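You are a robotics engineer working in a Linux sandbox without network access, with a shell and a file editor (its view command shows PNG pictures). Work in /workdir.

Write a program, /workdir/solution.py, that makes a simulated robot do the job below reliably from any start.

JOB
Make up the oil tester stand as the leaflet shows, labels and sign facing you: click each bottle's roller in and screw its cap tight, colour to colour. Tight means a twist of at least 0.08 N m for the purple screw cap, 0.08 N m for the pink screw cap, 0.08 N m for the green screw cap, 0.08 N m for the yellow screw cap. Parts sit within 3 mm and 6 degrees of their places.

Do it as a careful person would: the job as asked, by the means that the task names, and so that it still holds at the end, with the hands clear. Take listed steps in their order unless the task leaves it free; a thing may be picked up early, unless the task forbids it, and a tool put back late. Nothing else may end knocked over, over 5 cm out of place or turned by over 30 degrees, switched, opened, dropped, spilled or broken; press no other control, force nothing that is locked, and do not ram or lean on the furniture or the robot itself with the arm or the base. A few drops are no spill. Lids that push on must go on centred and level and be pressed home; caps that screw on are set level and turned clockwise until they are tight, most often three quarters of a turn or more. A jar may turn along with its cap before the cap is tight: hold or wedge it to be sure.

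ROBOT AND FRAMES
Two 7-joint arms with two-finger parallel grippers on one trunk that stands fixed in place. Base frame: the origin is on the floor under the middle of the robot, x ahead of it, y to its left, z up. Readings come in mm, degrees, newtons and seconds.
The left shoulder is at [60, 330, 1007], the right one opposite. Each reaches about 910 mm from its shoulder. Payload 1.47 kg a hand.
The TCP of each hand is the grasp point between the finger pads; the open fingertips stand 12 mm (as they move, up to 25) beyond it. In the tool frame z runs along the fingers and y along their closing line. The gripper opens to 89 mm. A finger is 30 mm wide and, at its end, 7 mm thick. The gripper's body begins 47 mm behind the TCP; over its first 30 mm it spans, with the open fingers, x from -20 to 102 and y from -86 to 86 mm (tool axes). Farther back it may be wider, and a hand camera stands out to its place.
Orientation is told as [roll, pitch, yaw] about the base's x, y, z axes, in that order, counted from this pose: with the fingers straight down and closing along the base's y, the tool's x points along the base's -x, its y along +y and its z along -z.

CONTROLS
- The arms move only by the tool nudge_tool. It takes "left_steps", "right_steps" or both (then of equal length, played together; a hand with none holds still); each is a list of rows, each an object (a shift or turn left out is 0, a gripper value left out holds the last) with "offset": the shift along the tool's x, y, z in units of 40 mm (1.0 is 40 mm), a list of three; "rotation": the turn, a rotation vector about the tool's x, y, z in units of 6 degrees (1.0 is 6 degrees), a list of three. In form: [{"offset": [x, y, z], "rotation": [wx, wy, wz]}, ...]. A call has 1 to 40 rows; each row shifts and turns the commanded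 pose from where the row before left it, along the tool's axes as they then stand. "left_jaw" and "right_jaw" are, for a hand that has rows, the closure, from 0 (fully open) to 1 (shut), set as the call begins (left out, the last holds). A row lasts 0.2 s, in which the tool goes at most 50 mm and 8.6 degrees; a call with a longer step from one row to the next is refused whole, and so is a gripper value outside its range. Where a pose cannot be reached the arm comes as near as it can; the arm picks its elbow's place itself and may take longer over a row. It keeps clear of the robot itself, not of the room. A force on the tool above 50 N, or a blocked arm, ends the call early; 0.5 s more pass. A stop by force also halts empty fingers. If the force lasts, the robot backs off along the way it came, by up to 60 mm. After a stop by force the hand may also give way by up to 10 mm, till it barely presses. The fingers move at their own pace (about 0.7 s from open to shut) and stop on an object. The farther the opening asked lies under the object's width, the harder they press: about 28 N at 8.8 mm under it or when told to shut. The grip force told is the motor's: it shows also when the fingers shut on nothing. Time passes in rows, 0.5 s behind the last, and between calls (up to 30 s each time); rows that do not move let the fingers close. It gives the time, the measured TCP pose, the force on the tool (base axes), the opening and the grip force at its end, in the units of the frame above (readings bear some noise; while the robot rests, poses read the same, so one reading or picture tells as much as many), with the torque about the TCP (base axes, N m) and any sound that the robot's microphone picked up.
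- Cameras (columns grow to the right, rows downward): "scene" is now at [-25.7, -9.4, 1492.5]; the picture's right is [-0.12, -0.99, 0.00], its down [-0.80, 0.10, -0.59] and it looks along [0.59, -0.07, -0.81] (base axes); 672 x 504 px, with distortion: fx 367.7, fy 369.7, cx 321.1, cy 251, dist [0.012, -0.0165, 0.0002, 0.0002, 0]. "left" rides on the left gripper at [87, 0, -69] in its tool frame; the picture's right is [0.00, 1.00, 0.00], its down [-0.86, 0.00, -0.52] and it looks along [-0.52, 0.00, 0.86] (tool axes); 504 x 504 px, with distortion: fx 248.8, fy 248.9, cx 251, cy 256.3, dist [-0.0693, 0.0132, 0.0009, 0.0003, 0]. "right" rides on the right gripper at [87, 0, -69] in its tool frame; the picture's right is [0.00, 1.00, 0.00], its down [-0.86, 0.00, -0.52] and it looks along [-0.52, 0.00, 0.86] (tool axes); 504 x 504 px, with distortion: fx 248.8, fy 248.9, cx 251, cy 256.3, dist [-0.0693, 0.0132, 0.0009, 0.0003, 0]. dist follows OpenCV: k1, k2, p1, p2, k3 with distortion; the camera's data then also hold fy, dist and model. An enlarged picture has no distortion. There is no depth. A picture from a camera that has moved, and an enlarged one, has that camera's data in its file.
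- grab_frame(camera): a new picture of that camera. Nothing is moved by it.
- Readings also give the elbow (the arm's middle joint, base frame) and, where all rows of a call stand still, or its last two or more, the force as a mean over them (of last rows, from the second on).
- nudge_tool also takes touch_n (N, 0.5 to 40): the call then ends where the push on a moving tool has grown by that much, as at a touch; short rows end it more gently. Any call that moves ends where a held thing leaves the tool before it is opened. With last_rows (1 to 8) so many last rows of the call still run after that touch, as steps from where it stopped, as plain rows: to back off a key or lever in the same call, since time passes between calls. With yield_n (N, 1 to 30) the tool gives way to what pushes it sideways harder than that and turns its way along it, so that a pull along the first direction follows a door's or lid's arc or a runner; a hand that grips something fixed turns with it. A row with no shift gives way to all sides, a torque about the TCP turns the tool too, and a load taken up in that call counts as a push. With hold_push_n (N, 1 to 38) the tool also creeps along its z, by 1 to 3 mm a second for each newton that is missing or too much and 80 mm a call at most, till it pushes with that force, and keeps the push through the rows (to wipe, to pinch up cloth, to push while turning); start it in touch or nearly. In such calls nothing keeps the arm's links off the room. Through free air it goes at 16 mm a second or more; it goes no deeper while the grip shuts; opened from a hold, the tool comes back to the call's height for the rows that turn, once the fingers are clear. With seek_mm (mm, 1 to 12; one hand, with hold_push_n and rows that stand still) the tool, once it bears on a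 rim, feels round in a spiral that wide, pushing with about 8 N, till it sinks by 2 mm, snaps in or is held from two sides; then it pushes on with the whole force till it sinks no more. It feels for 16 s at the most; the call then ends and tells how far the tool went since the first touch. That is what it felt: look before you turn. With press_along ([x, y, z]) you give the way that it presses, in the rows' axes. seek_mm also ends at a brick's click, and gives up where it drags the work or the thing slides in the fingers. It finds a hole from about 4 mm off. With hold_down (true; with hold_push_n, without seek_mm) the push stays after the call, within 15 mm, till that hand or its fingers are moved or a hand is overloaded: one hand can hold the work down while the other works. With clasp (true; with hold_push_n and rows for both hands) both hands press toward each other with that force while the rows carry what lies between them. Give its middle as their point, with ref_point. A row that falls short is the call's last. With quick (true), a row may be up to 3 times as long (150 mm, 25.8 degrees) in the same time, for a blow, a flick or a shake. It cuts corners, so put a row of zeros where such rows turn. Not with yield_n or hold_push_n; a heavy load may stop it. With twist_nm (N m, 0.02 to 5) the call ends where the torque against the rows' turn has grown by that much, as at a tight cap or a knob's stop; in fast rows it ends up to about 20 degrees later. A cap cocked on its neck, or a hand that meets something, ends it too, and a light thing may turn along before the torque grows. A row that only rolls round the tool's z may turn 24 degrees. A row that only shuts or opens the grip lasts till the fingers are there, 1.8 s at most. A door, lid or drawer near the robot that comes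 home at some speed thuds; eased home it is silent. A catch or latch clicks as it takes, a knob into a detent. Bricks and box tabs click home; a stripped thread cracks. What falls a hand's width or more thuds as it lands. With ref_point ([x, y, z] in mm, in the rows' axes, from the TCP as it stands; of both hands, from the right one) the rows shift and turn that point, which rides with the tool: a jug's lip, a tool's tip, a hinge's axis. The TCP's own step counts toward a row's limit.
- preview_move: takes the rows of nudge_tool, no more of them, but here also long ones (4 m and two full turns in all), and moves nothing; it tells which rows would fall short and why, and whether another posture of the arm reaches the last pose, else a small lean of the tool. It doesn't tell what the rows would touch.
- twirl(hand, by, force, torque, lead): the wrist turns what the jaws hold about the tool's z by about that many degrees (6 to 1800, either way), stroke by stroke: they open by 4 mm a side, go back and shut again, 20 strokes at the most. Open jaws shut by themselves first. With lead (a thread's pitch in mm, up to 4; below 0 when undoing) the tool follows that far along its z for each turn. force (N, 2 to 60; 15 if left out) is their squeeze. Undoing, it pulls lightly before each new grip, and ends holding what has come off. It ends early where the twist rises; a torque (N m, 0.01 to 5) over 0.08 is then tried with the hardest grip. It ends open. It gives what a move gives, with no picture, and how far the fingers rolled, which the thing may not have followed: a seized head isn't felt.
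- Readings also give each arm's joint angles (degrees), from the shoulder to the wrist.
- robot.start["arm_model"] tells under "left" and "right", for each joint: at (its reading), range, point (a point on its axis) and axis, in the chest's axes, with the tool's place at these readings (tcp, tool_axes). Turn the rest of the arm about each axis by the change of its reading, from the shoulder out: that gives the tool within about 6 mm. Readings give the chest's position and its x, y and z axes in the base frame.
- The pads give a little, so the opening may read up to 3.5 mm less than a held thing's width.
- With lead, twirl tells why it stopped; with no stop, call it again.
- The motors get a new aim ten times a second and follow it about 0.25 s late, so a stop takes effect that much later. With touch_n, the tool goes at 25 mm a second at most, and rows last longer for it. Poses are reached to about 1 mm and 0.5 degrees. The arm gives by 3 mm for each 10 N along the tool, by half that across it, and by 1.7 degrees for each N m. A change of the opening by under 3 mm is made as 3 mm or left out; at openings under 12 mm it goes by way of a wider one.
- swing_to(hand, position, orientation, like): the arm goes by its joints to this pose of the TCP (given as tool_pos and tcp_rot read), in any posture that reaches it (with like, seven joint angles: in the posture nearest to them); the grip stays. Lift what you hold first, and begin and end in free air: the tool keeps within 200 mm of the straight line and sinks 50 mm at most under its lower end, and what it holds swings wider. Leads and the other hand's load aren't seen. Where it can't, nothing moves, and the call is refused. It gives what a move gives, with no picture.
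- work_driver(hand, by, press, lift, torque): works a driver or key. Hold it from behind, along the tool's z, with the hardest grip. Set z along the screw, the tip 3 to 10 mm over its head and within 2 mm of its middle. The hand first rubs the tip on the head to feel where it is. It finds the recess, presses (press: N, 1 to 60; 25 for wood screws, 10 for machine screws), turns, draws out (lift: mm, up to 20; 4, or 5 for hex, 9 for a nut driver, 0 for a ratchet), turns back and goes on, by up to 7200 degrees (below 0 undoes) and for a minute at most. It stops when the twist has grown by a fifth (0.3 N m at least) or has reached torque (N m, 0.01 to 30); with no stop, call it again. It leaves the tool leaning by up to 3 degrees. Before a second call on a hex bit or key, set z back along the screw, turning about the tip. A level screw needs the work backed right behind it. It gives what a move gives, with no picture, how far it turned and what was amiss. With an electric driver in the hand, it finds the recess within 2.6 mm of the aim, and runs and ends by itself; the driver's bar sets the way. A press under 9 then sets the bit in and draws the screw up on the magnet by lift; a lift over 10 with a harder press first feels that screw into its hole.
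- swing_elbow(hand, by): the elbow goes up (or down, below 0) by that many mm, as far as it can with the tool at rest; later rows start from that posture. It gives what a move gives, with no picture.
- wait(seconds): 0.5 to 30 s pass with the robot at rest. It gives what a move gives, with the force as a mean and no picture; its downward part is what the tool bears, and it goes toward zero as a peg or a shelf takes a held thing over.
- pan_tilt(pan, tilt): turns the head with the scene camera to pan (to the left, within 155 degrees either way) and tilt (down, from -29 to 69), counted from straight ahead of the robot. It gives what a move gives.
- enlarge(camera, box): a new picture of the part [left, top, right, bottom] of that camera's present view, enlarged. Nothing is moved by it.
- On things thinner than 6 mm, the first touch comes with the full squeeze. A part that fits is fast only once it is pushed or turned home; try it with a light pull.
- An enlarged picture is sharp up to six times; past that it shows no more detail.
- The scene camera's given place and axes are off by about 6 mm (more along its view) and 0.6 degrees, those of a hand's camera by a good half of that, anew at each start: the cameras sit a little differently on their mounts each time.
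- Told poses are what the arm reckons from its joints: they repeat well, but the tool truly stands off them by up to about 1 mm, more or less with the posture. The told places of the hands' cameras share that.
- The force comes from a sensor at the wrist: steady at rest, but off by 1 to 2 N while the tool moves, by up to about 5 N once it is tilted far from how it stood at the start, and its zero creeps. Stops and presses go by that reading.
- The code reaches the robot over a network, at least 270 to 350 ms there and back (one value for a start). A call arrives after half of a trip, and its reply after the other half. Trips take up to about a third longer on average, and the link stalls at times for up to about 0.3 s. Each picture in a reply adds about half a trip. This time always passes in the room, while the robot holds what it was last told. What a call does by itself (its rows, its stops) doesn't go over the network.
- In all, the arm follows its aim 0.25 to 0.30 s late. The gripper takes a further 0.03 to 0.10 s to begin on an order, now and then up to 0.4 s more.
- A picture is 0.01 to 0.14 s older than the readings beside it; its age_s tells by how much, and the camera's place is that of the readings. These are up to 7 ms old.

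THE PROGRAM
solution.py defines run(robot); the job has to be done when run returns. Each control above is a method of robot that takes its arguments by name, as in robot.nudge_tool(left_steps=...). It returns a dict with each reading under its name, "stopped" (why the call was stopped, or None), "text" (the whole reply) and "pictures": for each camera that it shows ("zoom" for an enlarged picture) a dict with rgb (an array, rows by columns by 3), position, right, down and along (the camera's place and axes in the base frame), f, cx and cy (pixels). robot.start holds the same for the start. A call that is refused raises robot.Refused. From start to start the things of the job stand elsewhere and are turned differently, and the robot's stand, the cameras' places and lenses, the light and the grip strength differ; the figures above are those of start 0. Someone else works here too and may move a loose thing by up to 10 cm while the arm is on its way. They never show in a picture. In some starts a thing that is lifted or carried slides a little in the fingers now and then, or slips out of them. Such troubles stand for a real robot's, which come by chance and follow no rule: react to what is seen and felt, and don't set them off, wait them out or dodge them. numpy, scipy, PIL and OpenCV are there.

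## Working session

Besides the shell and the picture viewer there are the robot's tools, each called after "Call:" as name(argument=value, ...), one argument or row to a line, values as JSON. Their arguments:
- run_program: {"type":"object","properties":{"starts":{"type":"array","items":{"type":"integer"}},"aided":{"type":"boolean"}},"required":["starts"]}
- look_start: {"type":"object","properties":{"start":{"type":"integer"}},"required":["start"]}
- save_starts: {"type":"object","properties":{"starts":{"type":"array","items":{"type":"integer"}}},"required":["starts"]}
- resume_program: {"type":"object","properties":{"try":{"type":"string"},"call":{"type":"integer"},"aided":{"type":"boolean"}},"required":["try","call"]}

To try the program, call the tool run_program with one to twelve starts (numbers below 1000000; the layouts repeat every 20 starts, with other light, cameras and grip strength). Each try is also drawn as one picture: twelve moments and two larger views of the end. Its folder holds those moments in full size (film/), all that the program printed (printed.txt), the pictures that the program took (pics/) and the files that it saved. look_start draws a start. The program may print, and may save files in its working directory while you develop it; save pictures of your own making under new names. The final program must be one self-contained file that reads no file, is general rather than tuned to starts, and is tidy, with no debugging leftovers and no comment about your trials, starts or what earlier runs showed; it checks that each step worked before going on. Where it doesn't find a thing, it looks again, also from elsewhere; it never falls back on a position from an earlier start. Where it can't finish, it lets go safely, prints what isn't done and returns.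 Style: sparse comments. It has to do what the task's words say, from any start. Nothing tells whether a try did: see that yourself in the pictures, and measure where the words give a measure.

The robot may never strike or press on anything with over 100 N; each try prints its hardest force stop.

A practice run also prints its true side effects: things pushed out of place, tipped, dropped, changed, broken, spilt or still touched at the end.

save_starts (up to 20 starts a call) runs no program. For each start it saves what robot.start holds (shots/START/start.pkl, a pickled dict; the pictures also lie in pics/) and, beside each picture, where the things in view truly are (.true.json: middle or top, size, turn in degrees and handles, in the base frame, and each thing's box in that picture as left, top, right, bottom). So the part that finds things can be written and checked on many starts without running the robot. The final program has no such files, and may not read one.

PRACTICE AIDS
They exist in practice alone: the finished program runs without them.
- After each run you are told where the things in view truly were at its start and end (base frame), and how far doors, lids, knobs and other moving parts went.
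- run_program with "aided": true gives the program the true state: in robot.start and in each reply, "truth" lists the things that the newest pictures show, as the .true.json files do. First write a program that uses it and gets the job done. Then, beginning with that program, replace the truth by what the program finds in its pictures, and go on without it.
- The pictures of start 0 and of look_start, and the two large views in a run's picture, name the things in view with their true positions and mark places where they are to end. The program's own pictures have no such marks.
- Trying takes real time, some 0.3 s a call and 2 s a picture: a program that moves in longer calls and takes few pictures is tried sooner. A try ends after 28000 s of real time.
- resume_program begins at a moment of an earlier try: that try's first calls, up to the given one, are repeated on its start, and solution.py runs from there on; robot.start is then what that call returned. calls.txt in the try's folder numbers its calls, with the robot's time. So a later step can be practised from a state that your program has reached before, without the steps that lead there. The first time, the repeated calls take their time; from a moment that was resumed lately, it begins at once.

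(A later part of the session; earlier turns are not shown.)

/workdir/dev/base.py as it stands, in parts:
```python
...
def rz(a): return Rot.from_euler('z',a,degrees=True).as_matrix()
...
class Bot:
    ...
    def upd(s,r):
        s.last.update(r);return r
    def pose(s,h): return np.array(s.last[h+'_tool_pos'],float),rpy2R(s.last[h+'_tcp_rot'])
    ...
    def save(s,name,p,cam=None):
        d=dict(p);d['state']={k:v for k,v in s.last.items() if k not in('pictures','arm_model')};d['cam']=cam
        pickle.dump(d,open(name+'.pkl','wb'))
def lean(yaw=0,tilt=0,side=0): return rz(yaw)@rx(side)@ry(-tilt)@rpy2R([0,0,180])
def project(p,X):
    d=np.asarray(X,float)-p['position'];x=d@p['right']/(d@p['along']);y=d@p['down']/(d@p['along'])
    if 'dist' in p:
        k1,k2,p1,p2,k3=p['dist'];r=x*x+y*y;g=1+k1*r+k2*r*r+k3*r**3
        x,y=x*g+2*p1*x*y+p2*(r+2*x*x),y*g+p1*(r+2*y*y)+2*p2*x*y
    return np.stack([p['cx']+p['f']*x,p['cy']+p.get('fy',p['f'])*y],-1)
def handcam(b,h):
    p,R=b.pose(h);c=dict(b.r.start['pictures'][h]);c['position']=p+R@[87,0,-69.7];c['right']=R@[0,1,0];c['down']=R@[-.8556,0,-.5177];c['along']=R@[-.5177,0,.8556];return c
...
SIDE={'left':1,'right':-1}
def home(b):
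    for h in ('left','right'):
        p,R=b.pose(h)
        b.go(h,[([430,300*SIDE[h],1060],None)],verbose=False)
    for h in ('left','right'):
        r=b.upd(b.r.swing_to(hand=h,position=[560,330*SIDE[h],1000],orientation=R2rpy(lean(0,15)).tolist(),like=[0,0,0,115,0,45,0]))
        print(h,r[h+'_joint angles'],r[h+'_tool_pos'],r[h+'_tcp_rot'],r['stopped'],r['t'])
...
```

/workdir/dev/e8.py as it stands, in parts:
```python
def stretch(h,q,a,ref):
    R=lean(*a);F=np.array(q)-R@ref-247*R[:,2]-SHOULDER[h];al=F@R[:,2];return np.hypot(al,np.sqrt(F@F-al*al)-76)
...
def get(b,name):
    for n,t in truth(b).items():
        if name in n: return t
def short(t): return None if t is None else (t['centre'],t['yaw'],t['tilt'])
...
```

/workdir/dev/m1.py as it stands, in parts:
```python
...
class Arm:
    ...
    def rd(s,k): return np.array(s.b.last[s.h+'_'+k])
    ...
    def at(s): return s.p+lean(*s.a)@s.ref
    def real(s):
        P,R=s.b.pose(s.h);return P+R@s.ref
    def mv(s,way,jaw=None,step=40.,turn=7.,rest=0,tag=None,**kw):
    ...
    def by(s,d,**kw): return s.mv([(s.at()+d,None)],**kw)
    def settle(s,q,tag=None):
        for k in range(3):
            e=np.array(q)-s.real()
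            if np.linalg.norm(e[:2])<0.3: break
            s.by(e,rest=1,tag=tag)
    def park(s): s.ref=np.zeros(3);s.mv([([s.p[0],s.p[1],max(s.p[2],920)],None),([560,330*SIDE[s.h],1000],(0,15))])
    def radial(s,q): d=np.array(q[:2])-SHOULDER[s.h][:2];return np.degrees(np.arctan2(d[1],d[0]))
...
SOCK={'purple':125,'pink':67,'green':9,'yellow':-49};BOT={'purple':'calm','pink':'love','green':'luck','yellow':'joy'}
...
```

```bash
cd /workdir
cat > dev/e9.py <<'E'
N=[0]
def snap(b,h,box,name):
    r=b.r.enlarge(camera=h,box=[int(x) for x in box]);p=dict(r['pictures']['zoom']);p['truth']=r.get('truth');N[0]+=1;b.save('%03d_%s'%(N[0],name),p,h)
def look(b,h,X,half,name):
    c=handcam(b,h);u,v=project(c,X);s=half*c['f']/((np.array(X)-c['position'])@c['along']);s=min(max(s,42),250)
    u=np.clip(u,s,504-s);v=np.clip(v,s,504-s);snap(b,h,[u-s,v-s,u+s,v+s],name)
def survey(b,A,tag):
    A.ref=np.zeros(3)
    for y in (150,310):
        A.mv([([555,10+y*SIDE[A.h],945],(0,31))],jaw=88,rest=1);snap(b,A.h,[72,0,432,360],tag)
def calib(b,A):
    A.ref=np.zeros(3);A.mv([([600,10+60*SIDE[A.h],930],(0,31))],jaw=88,rest=1);snap(b,A.h,[52,0,452,400],'stand')
    A.mv([([640,10+20*SIDE[A.h],880],(0,31))],rest=1);snap(b,A.h,[0,0,504,504],'standnear')
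    for w in (88.9,26.7):
        A.mv([],jaw=w,rest=3);p,R=b.pose(A.h)
        for sg in (1,-1): look(b,A.h,p+R@[5,sg*(w/2+6),0],28,'finger')
    A.park()
def carry(b,arms,name,ref,dz,tilt,jaw,square,to,yaw_to,kind):
    for k in range(3):
        t=get(b,name)
        if t is None or t['tilt']>20: print('SKIP',name,short(t));return
        x,y,_=t['centre'];A=arms['left' if y>0 else 'right'];A.ref=np.array(ref,float);g=np.array([x,y,t['foot_top_z'][0]+dz]);yaw=t['yaw']+90 if square else 0
        if abs(yaw)>70: print('SKIP yaw',name,short(t));return
        T=tilt(A) if callable(tilt) else tilt;f=rz(yaw)[:,0]
        A.mv([(np.r_[g[:2],890]-25*f,(yaw,T))],jaw=70,rest=1);look(b,A.h,t['centre'],50,'pre_'+kind);t2=get(b,name)
        if t2 and np.linalg.norm(np.array(t2['centre'])-t['centre'])>2: print('MOVED',name,b.last['t'],short(t),short(t2));A.park();continue
        A.mv([(g+[0,0,45],None)],jaw=jaw,rest=1);A.settle(g+[0,0,45]);A.by([0,0,-45],step=15,rest=1);A.mv([],jaw=0,rest=3)
        if A.rd('gripper_width')<8: print('EMPTY',name,short(t),short(get(b,name)));A.mv([],jaw=jaw,rest=2);A.park();continue
        look(b,A.h,g,35,'grip_'+kind)
        tg=b.last['t'];q=np.array(to,float);z=max(q[2]+25,835+dz+25);y1=yaw_to(A,T);hov=q+[0,0,22]-32*rz(y1)[:,0]
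        r=A.mv([([x,y,z],None),([hov[0],hov[1],z],(y1,T)),(hov,None)],step=25,rest=1)
        if r['stopped']:
            print('STOP',name,round(b.last['t']-tg,1),A.real().round(),r['stopped'][8:60],'from',short(t),'to',short(get(b,name)));A.mv([],jaw=jaw,rest=2);A.park();survey(b,A,'dropped');A.park();continue
        look(b,A.h,A.real(),35,'held_'+kind);look(b,A.h,[q[0],q[1],779],110,'hoverstand_'+kind)
        if kind in('roller','cap'): look(b,A.h,[q[0],q[1],835],35,'neck_'+kind)
        A.mv([(q+[0,0,22],None)],rest=1);t3=get(b,name)
        if t3:
            d=np.array([t3['centre'][0],t3['centre'][1],t3['foot_top_z'][0]+dz])-A.real()
            if np.linalg.norm(d)>4 or t3['tilt']>4: print('SLID',name,d.round(1),t3['tilt'],A.rd('gripper_width'));q=q-d
        A.mv([(q,None)],step=10,rest=1);A.settle(q)
        return A
def after(b,A,q,kind):
    A.mv([(np.r_[q[:2],905]-30*rz(A.a[0])[:,0],None)],jaw=70,rest=1);look(b,A.h,q,50,'after_'+kind);A.park()
def run(robot):
    b=Bot(robot);home(b);arms={h:Arm(b,h) for h in SIDE};have={}
    b.upd(robot.pan_tilt(pan=0,tilt=45));snap(b,'scene',[186,140,486,365],'scene')
    for A in arms.values(): survey(b,A,'survey');calib(b,A)
    for col in ('purple','yellow','green'):
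        A=have[col]=carry(b,arms,BOT[col],[0,0,12],54,31,42,True,[719,SOCK[col],779+54+6],lambda A,T:0,'bottle')
        if A: A.by([0,0,-35],step=3,touch_n=5);A.mv([],jaw=40,rest=3);A.by([0,0,70]);after(b,A,[719,SOCK[col],820],'bottle')
    for col in ('purple','yellow','green'):
        if not have[col]: continue
        q=[719,SOCK[col],858]
        A=have[col]=carry(b,arms,col+' roller',[-6,0,20],18.5,lambda A:next(T for T in range(15,40,2) if stretch(A.h,q,(A.radial(q),T),A.ref)<630),24,False,q,lambda A,T:A.radial(q),'roller')
        if A:
            A.by([0,0,-20],step=1.5,touch_n=3);p=A.real();r=A.by([0,0,-25]-3*lean(A.a[0],90)[:,2],step=1.5,touch_n=18)
            if 'snap' not in r['text']: print('NOSNAP',col)
            A.mv([(p+[0,0,-1],None)],step=5,rest=1);A.mv([],jaw=28,rest=3);A.by([0,0,40]);after(b,A,[719,SOCK[col],835],'roller')
    for col in ('purple','yellow','green'):
        if not have[col]: continue
        q=np.array([719,SOCK[col],880.])
        A=carry(b,arms,col+' screw',[0,0,12],24,lambda A:next(T for T in range(15,45,2) if stretch(A.h,q,(A.radial(q),T),A.ref)<630),36,False,q,lambda A,T:A.radial(q),'cap')
        if A: A.by([0,0,-40],step=2,touch_n=3);A.mv([],jaw=34,rest=3);A.by([0,0,40]);after(b,A,[719,SOCK[col],850],'cap')
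    A=carry(b,arms,'holder',[0,0,14],43,35,48,False,[732,-108,828],lambda A,T:75,'holder')
    if A: A.by([0,0,-40],step=3,touch_n=5);A.mv([],jaw=44,rest=3);A.by([0,-20,90]);after(b,A,[732,-108,800],'holder')
    A=arms['left'];A.ref=np.array([0,0,25.]);A.mv([([740,255,925],(0,31))],jaw=70,rest=1);look(b,'left',[809,255,850],90,'pre_sign')
    g=np.array([806,220,872.]);A.mv([([700,260,930],(-90,45,10)),(g+[0,0,35],None)],jaw=50,rest=1);look(b,'left',[809,235,870],70,'over_sign');A.mv([],jaw=20,rest=2);A.settle(g+[0,0,35]);A.by([0,0,-35],step=10,rest=1)
    A.mv([],jaw=0,rest=4);A.by([-3,0,25],step=3);A.mv([(A.at()+[-20,0,35],(-90,45,5))]);q=np.array([766.,3,906.5]);A.mv([(q+[0,0,25],None)],rest=1)
    snap(b,'left',[0,0,504,504],'held_sign');snap(b,'scene',[286,170,386,245],'held_sign_scene')
    B=arms['right'];B.ref=np.zeros(3);B.mv([([560,-130,900],(35,55))],jaw=88,rest=1);look(b,'right',[770,38,850],110,'held_sign_other');B.park()
    A.mv([(q,None)],rest=1);A.settle(q);A.by([2.6,0,-30],step=2,touch_n=3);A.mv([],jaw=20,rest=3);A.by([0,0,50]);A.mv([([720,38,935],(0,31))],jaw=70,rest=1);look(b,'left',[775,38,850],90,'after_sign');A.park()
    for A in arms.values(): survey(b,A,'last');A.mv([([600,10+60*SIDE[A.h],930],(0,31))],jaw=88,rest=1);snap(b,A.h,[52,0,452,400],'standfull');A.park()
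E
sed -n '1,/^def short/p' dev/e8.py > dev/e8h.py; cat dev/base.py dev/m1.py dev/e8h.py dev/e9.py | grep -v "^        print(h,r\[h" > solution.py
```

```text
(no output)
```

Call:
run_program(
  starts=[11,12,13,14,15,16],
  aided=true,
)

```text
start 11: the program ran to its end; ended at 547 s after 345 calls; force stops 0; side effects: none; picture: runs/028_start11/film.png
truly, at the start (base frame, mm): calm blend bottle middle [732.0, -200.0, 787.0], turned -76.0 degrees; love blend bottle middle [735.0, -275.0, 787.0], turned -112.0 degrees; luck blend bottle middle [732.0, 220.0, 787.0], turned -99.0 degrees; joy blend bottle middle [735.0, 295.0, 787.0], turned -63.0 degrees; oil sign middle [809.0, 255.0, 813.0], turned -90.0 degrees; scent strip holder middle [802.0, -235.0, 788.0], turned 0.0 degrees; purple roller middle [602.0, 225.0, 764.0], turned 0.0 degrees; purple screw cap middle [665.0, -270.0, 766.0], turned 0.0 degrees; pink roller middle [602.0, -260.0, 764.0], turned 0.0 degrees; pink screw cap middle [665.0, 220.0, 766.0], turned 0.0 degrees; green roller middle [602.0, -205.0, 764.0], turned 0.0 degrees; green screw cap middle [665.0, 290.0, 766.0], turned 0.0 degrees; yellow roller middle [602.0, 280.0, 764.0], turned 0.0 degrees; yellow screw cap middle [665.0, -200.0, 766.0], turned 0.0 degrees; door middle [0.0, -672.0, 999.0], turned to 0.0 degrees (shut 0.0, open 100.0)
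truly, at the end (base frame, mm): calm blend bottle middle [719.0, 125.0, 797.0], turned -89.0 degrees; love blend bottle middle [735.0, -275.0, 787.0], turned -112.0 degrees; luck blend bottle middle [719.0, 8.0, 797.0], turned -90.0 degrees; joy blend bottle middle [719.0, -49.0, 797.0], turned -90.0 degrees; oil sign middle [772.0, 39.0, 825.0], turned -90.0 degrees; scent strip holder middle [732.0, -108.0, 804.0], turned 75.0 degrees; purple roller middle [719.0, 125.0, 839.0], turned -18.0 degrees; purple screw cap middle [719.0, 125.0, 845.0], turned 36.0 degrees; pink roller middle [602.0, -260.0, 764.0], turned 0.0 degrees; pink screw cap middle [665.0, 220.0, 766.0], turned 0.0 degrees; green roller middle [719.0, 8.0, 839.0], turned 28.0 degrees; green screw cap middle [719.0, 8.0, 845.0], turned -26.0 degrees; yellow roller middle [719.0, -49.0, 839.0], turned -31.0 degrees; yellow screw cap middle [719.0, -49.0, 845.0], turned 25.0 degrees; moon t-shirt middle [785.0, 531.0, 775.0], its own corners (two of the hem, then the upper outer ends) [[810.0, 471.0, 741.0], [763.0, 522.0, 741.0], [797.0, 635.0, 742.0], [825.0, 555.0, 741.0]], the middle of its top edge [806.0, 547.0, 817.0], 17% lying open; oil work board middle [702.0, 10.0, 753.0], turned -90.0 degrees
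truly, parts that move: door turns from 0 (shut) to 100 (open) degrees: 0 at the start, 0 to 0 on the way, 0 at the end
SLID green roller [ 0.7  0.6 -0.2] 5 14.8
EMPTY yellow screw ([665.0, -200.0, 766.0], 0.0, 0) ([667.0, -265.0, 766.0], 5.0, 0)

start 12: the program ran to its end; ended at 496 s after 332 calls; force stops 0; side effects: none; picture: runs/028_start12/film.png
truly, at the start (base frame, mm): calm blend bottle middle [732.0, -200.0, 787.0], turned -76.0 degrees; love blend bottle middle [735.0, -275.0, 787.0], turned -112.0 degrees; luck blend bottle middle [732.0, 220.0, 787.0], turned -99.0 degrees; joy blend bottle middle [735.0, 295.0, 787.0], turned -63.0 degrees; oil sign middle [809.0, 255.0, 813.0], turned -90.0 degrees; scent strip holder middle [802.0, -235.0, 788.0], turned 0.0 degrees; purple roller middle [602.0, 225.0, 764.0], turned 0.0 degrees; purple screw cap middle [665.0, -270.0, 766.0], turned 0.0 degrees; pink roller middle [602.0, -260.0, 764.0], turned 0.0 degrees; pink screw cap middle [665.0, 220.0, 766.0], turned 0.0 degrees; green roller middle [602.0, -205.0, 764.0], turned 0.0 degrees; green screw cap middle [665.0, 290.0, 766.0], turned 0.0 degrees; yellow roller middle [602.0, 280.0, 764.0], turned 0.0 degrees; yellow screw cap middle [665.0, -200.0, 766.0], turned 0.0 degrees
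truly, at the end (base frame, mm): calm blend bottle middle [719.0, 124.0, 797.0], turned -90.0 degrees; love blend bottle middle [735.0, -275.0, 787.0], turned -112.0 degrees; luck blend bottle middle [719.0, 8.0, 797.0], turned -90.0 degrees; joy blend bottle middle [720.0, -50.0, 797.0], turned -90.0 degrees; oil sign middle [773.0, 39.0, 825.0], turned -90.0 degrees; scent strip holder middle [732.0, -107.0, 804.0], turned 75.0 degrees; purple roller middle [719.0, 124.0, 839.0], turned -17.0 degrees; purple screw cap middle [719.0, 124.0, 845.0], turned 35.0 degrees; pink roller middle [602.0, -260.0, 764.0], turned 0.0 degrees; pink screw cap middle [665.0, 220.0, 766.0], turned 0.0 degrees; green roller middle [719.0, 8.0, 839.0], turned 27.0 degrees; green screw cap middle [719.0, 8.0, 845.0], turned -26.0 degrees; yellow roller middle [720.0, -50.0, 839.0], turned -30.0 degrees; yellow screw cap middle [720.0, -50.0, 845.0], turned 23.0 degrees; moon t-shirt middle [785.0, 531.0, 775.0], its own corners (two of the hem, then the upper outer ends) [[810.0, 471.0, 741.0], [763.0, 522.0, 741.0], [797.0, 635.0, 742.0], [825.0, 555.0, 741.0]], the middle of its top edge [806.0, 547.0, 817.0], 17% lying open; oil work board middle [702.0, 10.0, 753.0], turned -90.0 degrees

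start 13: the program ran to its end; ended at 384 s after 253 calls; force stops 0; side effects: none; picture: runs/028_start13/film.png
truly, at the start (base frame, mm): calm blend bottle middle [732.0, -200.0, 787.0], turned -76.0 degrees; love blend bottle middle [735.0, -275.0, 787.0], turned -112.0 degrees; luck blend bottle middle [732.0, 220.0, 787.0], turned -99.0 degrees; joy blend bottle middle [735.0, 295.0, 787.0], turned -63.0 degrees; oil sign middle [809.0, 255.0, 813.0], turned -90.0 degrees; scent strip holder middle [802.0, -235.0, 788.0], turned 0.0 degrees; purple roller middle [602.0, 225.0, 764.0], turned 0.0 degrees; purple screw cap middle [665.0, -270.0, 766.0], turned 0.0 degrees; pink roller middle [602.0, -260.0, 764.0], turned 0.0 degrees; pink screw cap middle [665.0, 220.0, 766.0], turned 0.0 degrees; green roller middle [602.0, -205.0, 764.0], turned 0.0 degrees; green screw cap middle [665.0, 290.0, 766.0], turned 0.0 degrees; yellow roller middle [602.0, 280.0, 764.0], turned 0.0 degrees; yellow screw cap middle [665.0, -200.0, 766.0], turned 0.0 degrees; oil work board middle [702.0, 10.0, 753.0], turned -90.0 degrees
truly, at the end (base frame, mm): calm blend bottle middle [679.0, -213.0, 762.0], turned -79.0 degrees; love blend bottle middle [735.0, -275.0, 787.0], turned -112.0 degrees; luck blend bottle middle [719.0, 8.0, 797.0], turned -90.0 degrees; joy blend bottle middle [719.0, -49.0, 797.0], turned -90.0 degrees; oil sign middle [772.0, 38.0, 825.0], turned -90.0 degrees; scent strip holder middle [733.0, -108.0, 804.0], turned 75.0 degrees; purple roller middle [602.0, 225.0, 764.0], turned 0.0 degrees; purple screw cap middle [665.0, -270.0, 766.0], turned 0.0 degrees; pink roller middle [602.0, -260.0, 764.0], turned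 0.0 degrees; pink screw cap middle [665.0, 220.0, 766.0], turned 0.0 degrees; green roller middle [719.0, 8.0, 839.0], turned 28.0 degrees; green screw cap middle [719.0, 8.0, 845.0], turned -26.0 degrees; yellow roller middle [719.0, -49.0, 839.0], turned -30.0 degrees; yellow screw cap middle [629.0, -173.0, 760.0], turned 53.0 degrees; moon t-shirt middle [785.0, 531.0, 775.0], its own corners (two of the hem, then the upper outer ends) [[810.0, 471.0, 741.0], [763.0, 522.0, 741.0], [797.0, 635.0, 742.0], [825.0, 555.0, 741.0]], the middle of its top edge [806.0, 547.0, 817.0], 17% lying open; oil work board middle [702.0, 10.0, 753.0], turned -90.0 degrees
STOP calm 2.3 [ 731. -201.  905.] in row 5 (right hand): the held thing left the tool; from ([732.0, -200.0, 787.0], -76.0, 0) to ([679.0, -213.0, 762.0], -79.0, 90)
SKIP calm ([679.0, -213.0, 762.0], -79.0, 90)
SKIP yellow screw ([629.0, -173.0, 760.0], 53.0, 90)

start 14: the program ran to its end; ended at 508 s after 324 calls; force stops 0; side effects: none; picture: runs/028_start14/film.png
truly, at the start (base frame, mm): calm blend bottle middle [732.0, -200.0, 787.0], turned -76.0 degrees; love blend bottle middle [735.0, -275.0, 787.0], turned -112.0 degrees; luck blend bottle middle [732.0, 220.0, 787.0], turned -99.0 degrees; joy blend bottle middle [735.0, 295.0, 787.0], turned -63.0 degrees; oil sign middle [809.0, 255.0, 813.0], turned -90.0 degrees; scent strip holder middle [802.0, -235.0, 788.0], turned 0.0 degrees; purple roller middle [602.0, 225.0, 764.0], turned 0.0 degrees; purple screw cap middle [665.0, -270.0, 766.0], turned 0.0 degrees; pink roller middle [602.0, -260.0, 764.0], turned 0.0 degrees; pink screw cap middle [665.0, 220.0, 766.0], turned 0.0 degrees; green roller middle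 [602.0, -205.0, 764.0], turned 0.0 degrees; green screw cap middle [665.0, 290.0, 766.0], turned 0.0 degrees; yellow roller middle [602.0, 280.0, 764.0], turned 0.0 degrees; yellow screw cap middle [665.0, -200.0, 766.0], turned 0.0 degrees; door middle [0.0, -672.0, 999.0], turned to 0.0 degrees (shut 0.0, open 100.0)
truly, at the end (base frame, mm): calm blend bottle middle [719.0, 125.0, 797.0], turned -90.0 degrees; love blend bottle middle [735.0, -275.0, 787.0], turned -112.0 degrees; luck blend bottle middle [719.0, 9.0, 797.0], turned -90.0 degrees; joy blend bottle middle [719.0, -48.0, 797.0], turned -90.0 degrees; oil sign middle [772.0, 39.0, 825.0], turned -90.0 degrees; scent strip holder middle [733.0, -107.0, 804.0], turned 75.0 degrees; purple roller middle [719.0, 125.0, 839.0], turned -18.0 degrees; purple screw cap middle [719.0, 125.0, 845.0], turned 32.0 degrees; pink roller middle [602.0, -260.0, 764.0], turned 0.0 degrees; pink screw cap middle [665.0, 220.0, 766.0], turned 0.0 degrees; green screw cap middle [719.0, 9.0, 845.0], turned -29.0 degrees; yellow roller middle [719.0, -48.0, 839.0], turned -30.0 degrees; yellow screw cap middle [719.0, -48.0, 845.0], turned 23.0 degrees; moon t-shirt middle [785.0, 531.0, 775.0], its own corners (two of the hem, then the upper outer ends) [[810.0, 471.0, 741.0], [763.0, 522.0, 741.0], [797.0, 635.0, 742.0], [825.0, 555.0, 741.0]], the middle of its top edge [806.0, 547.0, 817.0], 17% lying open; oil work board middle [702.0, 10.0, 753.0], turned -90.0 degrees; tester stand middle [737.0, 10.0, 764.0], turned -90.0 degrees
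truly, parts that move: door turns from 0 (shut) to 100 (open) degrees: 0 at the start, 0 to 0 on the way, 0 at the end

start 15: the program ran to its end; ended at 502 s after 340 calls; force stops 0; side effects: none; picture: runs/028_start15/film.png
truly, at the start (base frame, mm): calm blend bottle middle [732.0, -200.0, 787.0], turned -76.0 degrees; love blend bottle middle [735.0, -275.0, 787.0], turned -112.0 degrees; luck blend bottle middle [732.0, 220.0, 787.0], turned -99.0 degrees; joy blend bottle middle [735.0, 295.0, 787.0], turned -63.0 degrees; oil sign middle [809.0, 255.0, 813.0], turned -90.0 degrees; scent strip holder middle [802.0, -235.0, 788.0], turned 0.0 degrees; purple roller middle [602.0, 225.0, 764.0], turned 0.0 degrees; purple screw cap middle [665.0, -270.0, 766.0], turned 0.0 degrees; pink roller middle [602.0, -260.0, 764.0], turned 0.0 degrees; pink screw cap middle [665.0, 220.0, 766.0], turned 0.0 degrees; green roller middle [602.0, -205.0, 764.0], turned 0.0 degrees; green screw cap middle [665.0, 290.0, 766.0], turned 0.0 degrees; yellow roller middle [602.0, 280.0, 764.0], turned 0.0 degrees; yellow screw cap middle [665.0, -200.0, 766.0], turned 0.0 degrees; door middle [0.0, -672.0, 999.0], turned to 0.0 degrees (shut 0.0, open 100.0)
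truly, at the end (base frame, mm): calm blend bottle middle [719.0, 125.0, 797.0], turned -90.0 degrees; love blend bottle middle [735.0, -275.0, 787.0], turned -112.0 degrees; luck blend bottle middle [719.0, 10.0, 797.0], turned -90.0 degrees; joy blend bottle middle [720.0, -49.0, 797.0], turned -90.0 degrees; oil sign middle [772.0, 39.0, 825.0], turned -90.0 degrees; scent strip holder middle [732.0, -107.0, 804.0], turned 75.0 degrees; purple roller middle [719.0, 125.0, 839.0], turned -17.0 degrees; purple screw cap middle [719.0, 125.0, 845.0], turned 34.0 degrees; pink roller middle [602.0, -260.0, 764.0], turned 0.0 degrees; pink screw cap middle [665.0, 220.0, 766.0], turned 0.0 degrees; green roller middle [719.0, 10.0, 839.0], turned 27.0 degrees; green screw cap middle [719.0, 10.0, 845.0], turned -26.0 degrees; yellow roller middle [720.0, -49.0, 839.0], turned -30.0 degrees; yellow screw cap middle [720.0, -49.0, 845.0], turned 23.0 degrees; moon t-shirt middle [785.0, 531.0, 775.0], its own corners (two of the hem, then the upper outer ends) [[810.0, 471.0, 741.0], [763.0, 522.0, 741.0], [797.0, 635.0, 742.0], [825.0, 555.0, 741.0]], the middle of its top edge [806.0, 547.0, 817.0], 17% lying open; oil work board middle [702.0, 10.0, 753.0], turned -90.0 degrees
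truly, parts that move: door turns from 0 (shut) to 100 (open) degrees: 0 at the start, 0 to 0 on the way, 0 at the end

start 16: the program ran to its end; ended at 531 s after 339 calls; force stops 0; side effects: none; picture: runs/028_start16/film.png
truly, at the start (base frame, mm): calm blend bottle middle [732.0, -200.0, 787.0], turned -76.0 degrees; love blend bottle middle [735.0, -275.0, 787.0], turned -112.0 degrees; luck blend bottle middle [732.0, 220.0, 787.0], turned -99.0 degrees; joy blend bottle middle [735.0, 295.0, 787.0], turned -63.0 degrees; oil sign middle [809.0, 255.0, 813.0], turned -90.0 degrees; scent strip holder middle [802.0, -235.0, 788.0], turned 0.0 degrees; purple roller middle [602.0, 225.0, 764.0], turned 0.0 degrees; purple screw cap middle [665.0, -270.0, 766.0], turned 0.0 degrees; pink roller middle [602.0, -260.0, 764.0], turned 0.0 degrees; pink screw cap middle [665.0, 220.0, 766.0], turned 0.0 degrees; green roller middle [602.0, -205.0, 764.0], turned 0.0 degrees; green screw cap middle [665.0, 290.0, 766.0], turned 0.0 degrees; yellow roller middle [602.0, 280.0, 764.0], turned 0.0 degrees; yellow screw cap middle [665.0, -200.0, 766.0], turned 0.0 degrees; oil work board middle [702.0, 10.0, 753.0], turned -90.0 degrees; tester stand middle [737.0, 10.0, 764.0], turned -90.0 degrees
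truly, at the end (base frame, mm): calm blend bottle middle [719.0, 125.0, 797.0], turned -90.0 degrees; love blend bottle middle [735.0, -275.0, 787.0], turned -112.0 degrees; luck blend bottle middle [719.0, 10.0, 797.0], turned -90.0 degrees; joy blend bottle middle [719.0, -48.0, 797.0], turned -90.0 degrees; oil sign middle [772.0, 37.0, 825.0], turned -90.0 degrees; scent strip holder middle [732.0, -107.0, 804.0], turned 75.0 degrees; purple roller middle [719.0, 125.0, 839.0], turned -18.0 degrees; purple screw cap middle [719.0, 125.0, 845.0], turned 35.0 degrees; pink roller middle [602.0, -260.0, 764.0], turned 0.0 degrees; pink screw cap middle [665.0, 220.0, 766.0], turned 0.0 degrees; green roller middle [719.0, 10.0, 839.0], turned 27.0 degrees; green screw cap middle [719.0, 10.0, 845.0], turned -26.0 degrees; yellow roller middle [719.0, -48.0, 839.0], turned -30.0 degrees; yellow screw cap middle [719.0, -48.0, 845.0], turned 24.0 degrees; moon t-shirt middle [785.0, 531.0, 775.0], its own corners (two of the hem, then the upper outer ends) [[810.0, 471.0, 741.0], [763.0, 522.0, 741.0], [797.0, 635.0, 742.0], [825.0, 555.0, 741.0]], the middle of its top edge [806.0, 547.0, 817.0], 17% lying open; oil work board middle [702.0, 10.0, 753.0], turned -90.0 degrees
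EMPTY yellow screw ([665.0, -200.0, 766.0], 0.0, 0) ([611.0, -120.0, 766.0], 4.0, 0)
```

```bash
cd /workdir; ls; ls dev; wc -l dev/*.py
```

```text
dev
mont.py
pics
runs
shots
show.py
solution.py
start0
base.py
c1.py
c2.py
c3.py
c4.py
c5.py
c6.py
cal.pkl
e1.py
e2.py
e3.py
e4.py
e5.py
e6.py
e7.py
e8.py
e8h.py
e9.py
fing.pkl
kin.py
m1.py
vis0.py
   79 dev/base.py
   15 dev/c1.py
   39 dev/c2.py
   19 dev/c3.py
   19 dev/c4.py
   34 dev/c5.py
   31 dev/c6.py
   13 dev/e1.py
   19 dev/e2.py
   23 dev/e3.py
   16 dev/e4.py
   28 dev/e5.py
   25 dev/e6.py
    6 dev/e7.py
   58 dev/e8.py
    8 dev/e8h.py
   72 dev/e9.py
    5 dev/kin.py
  102 dev/m1.py
   41 dev/vis0.py
  652 total
```

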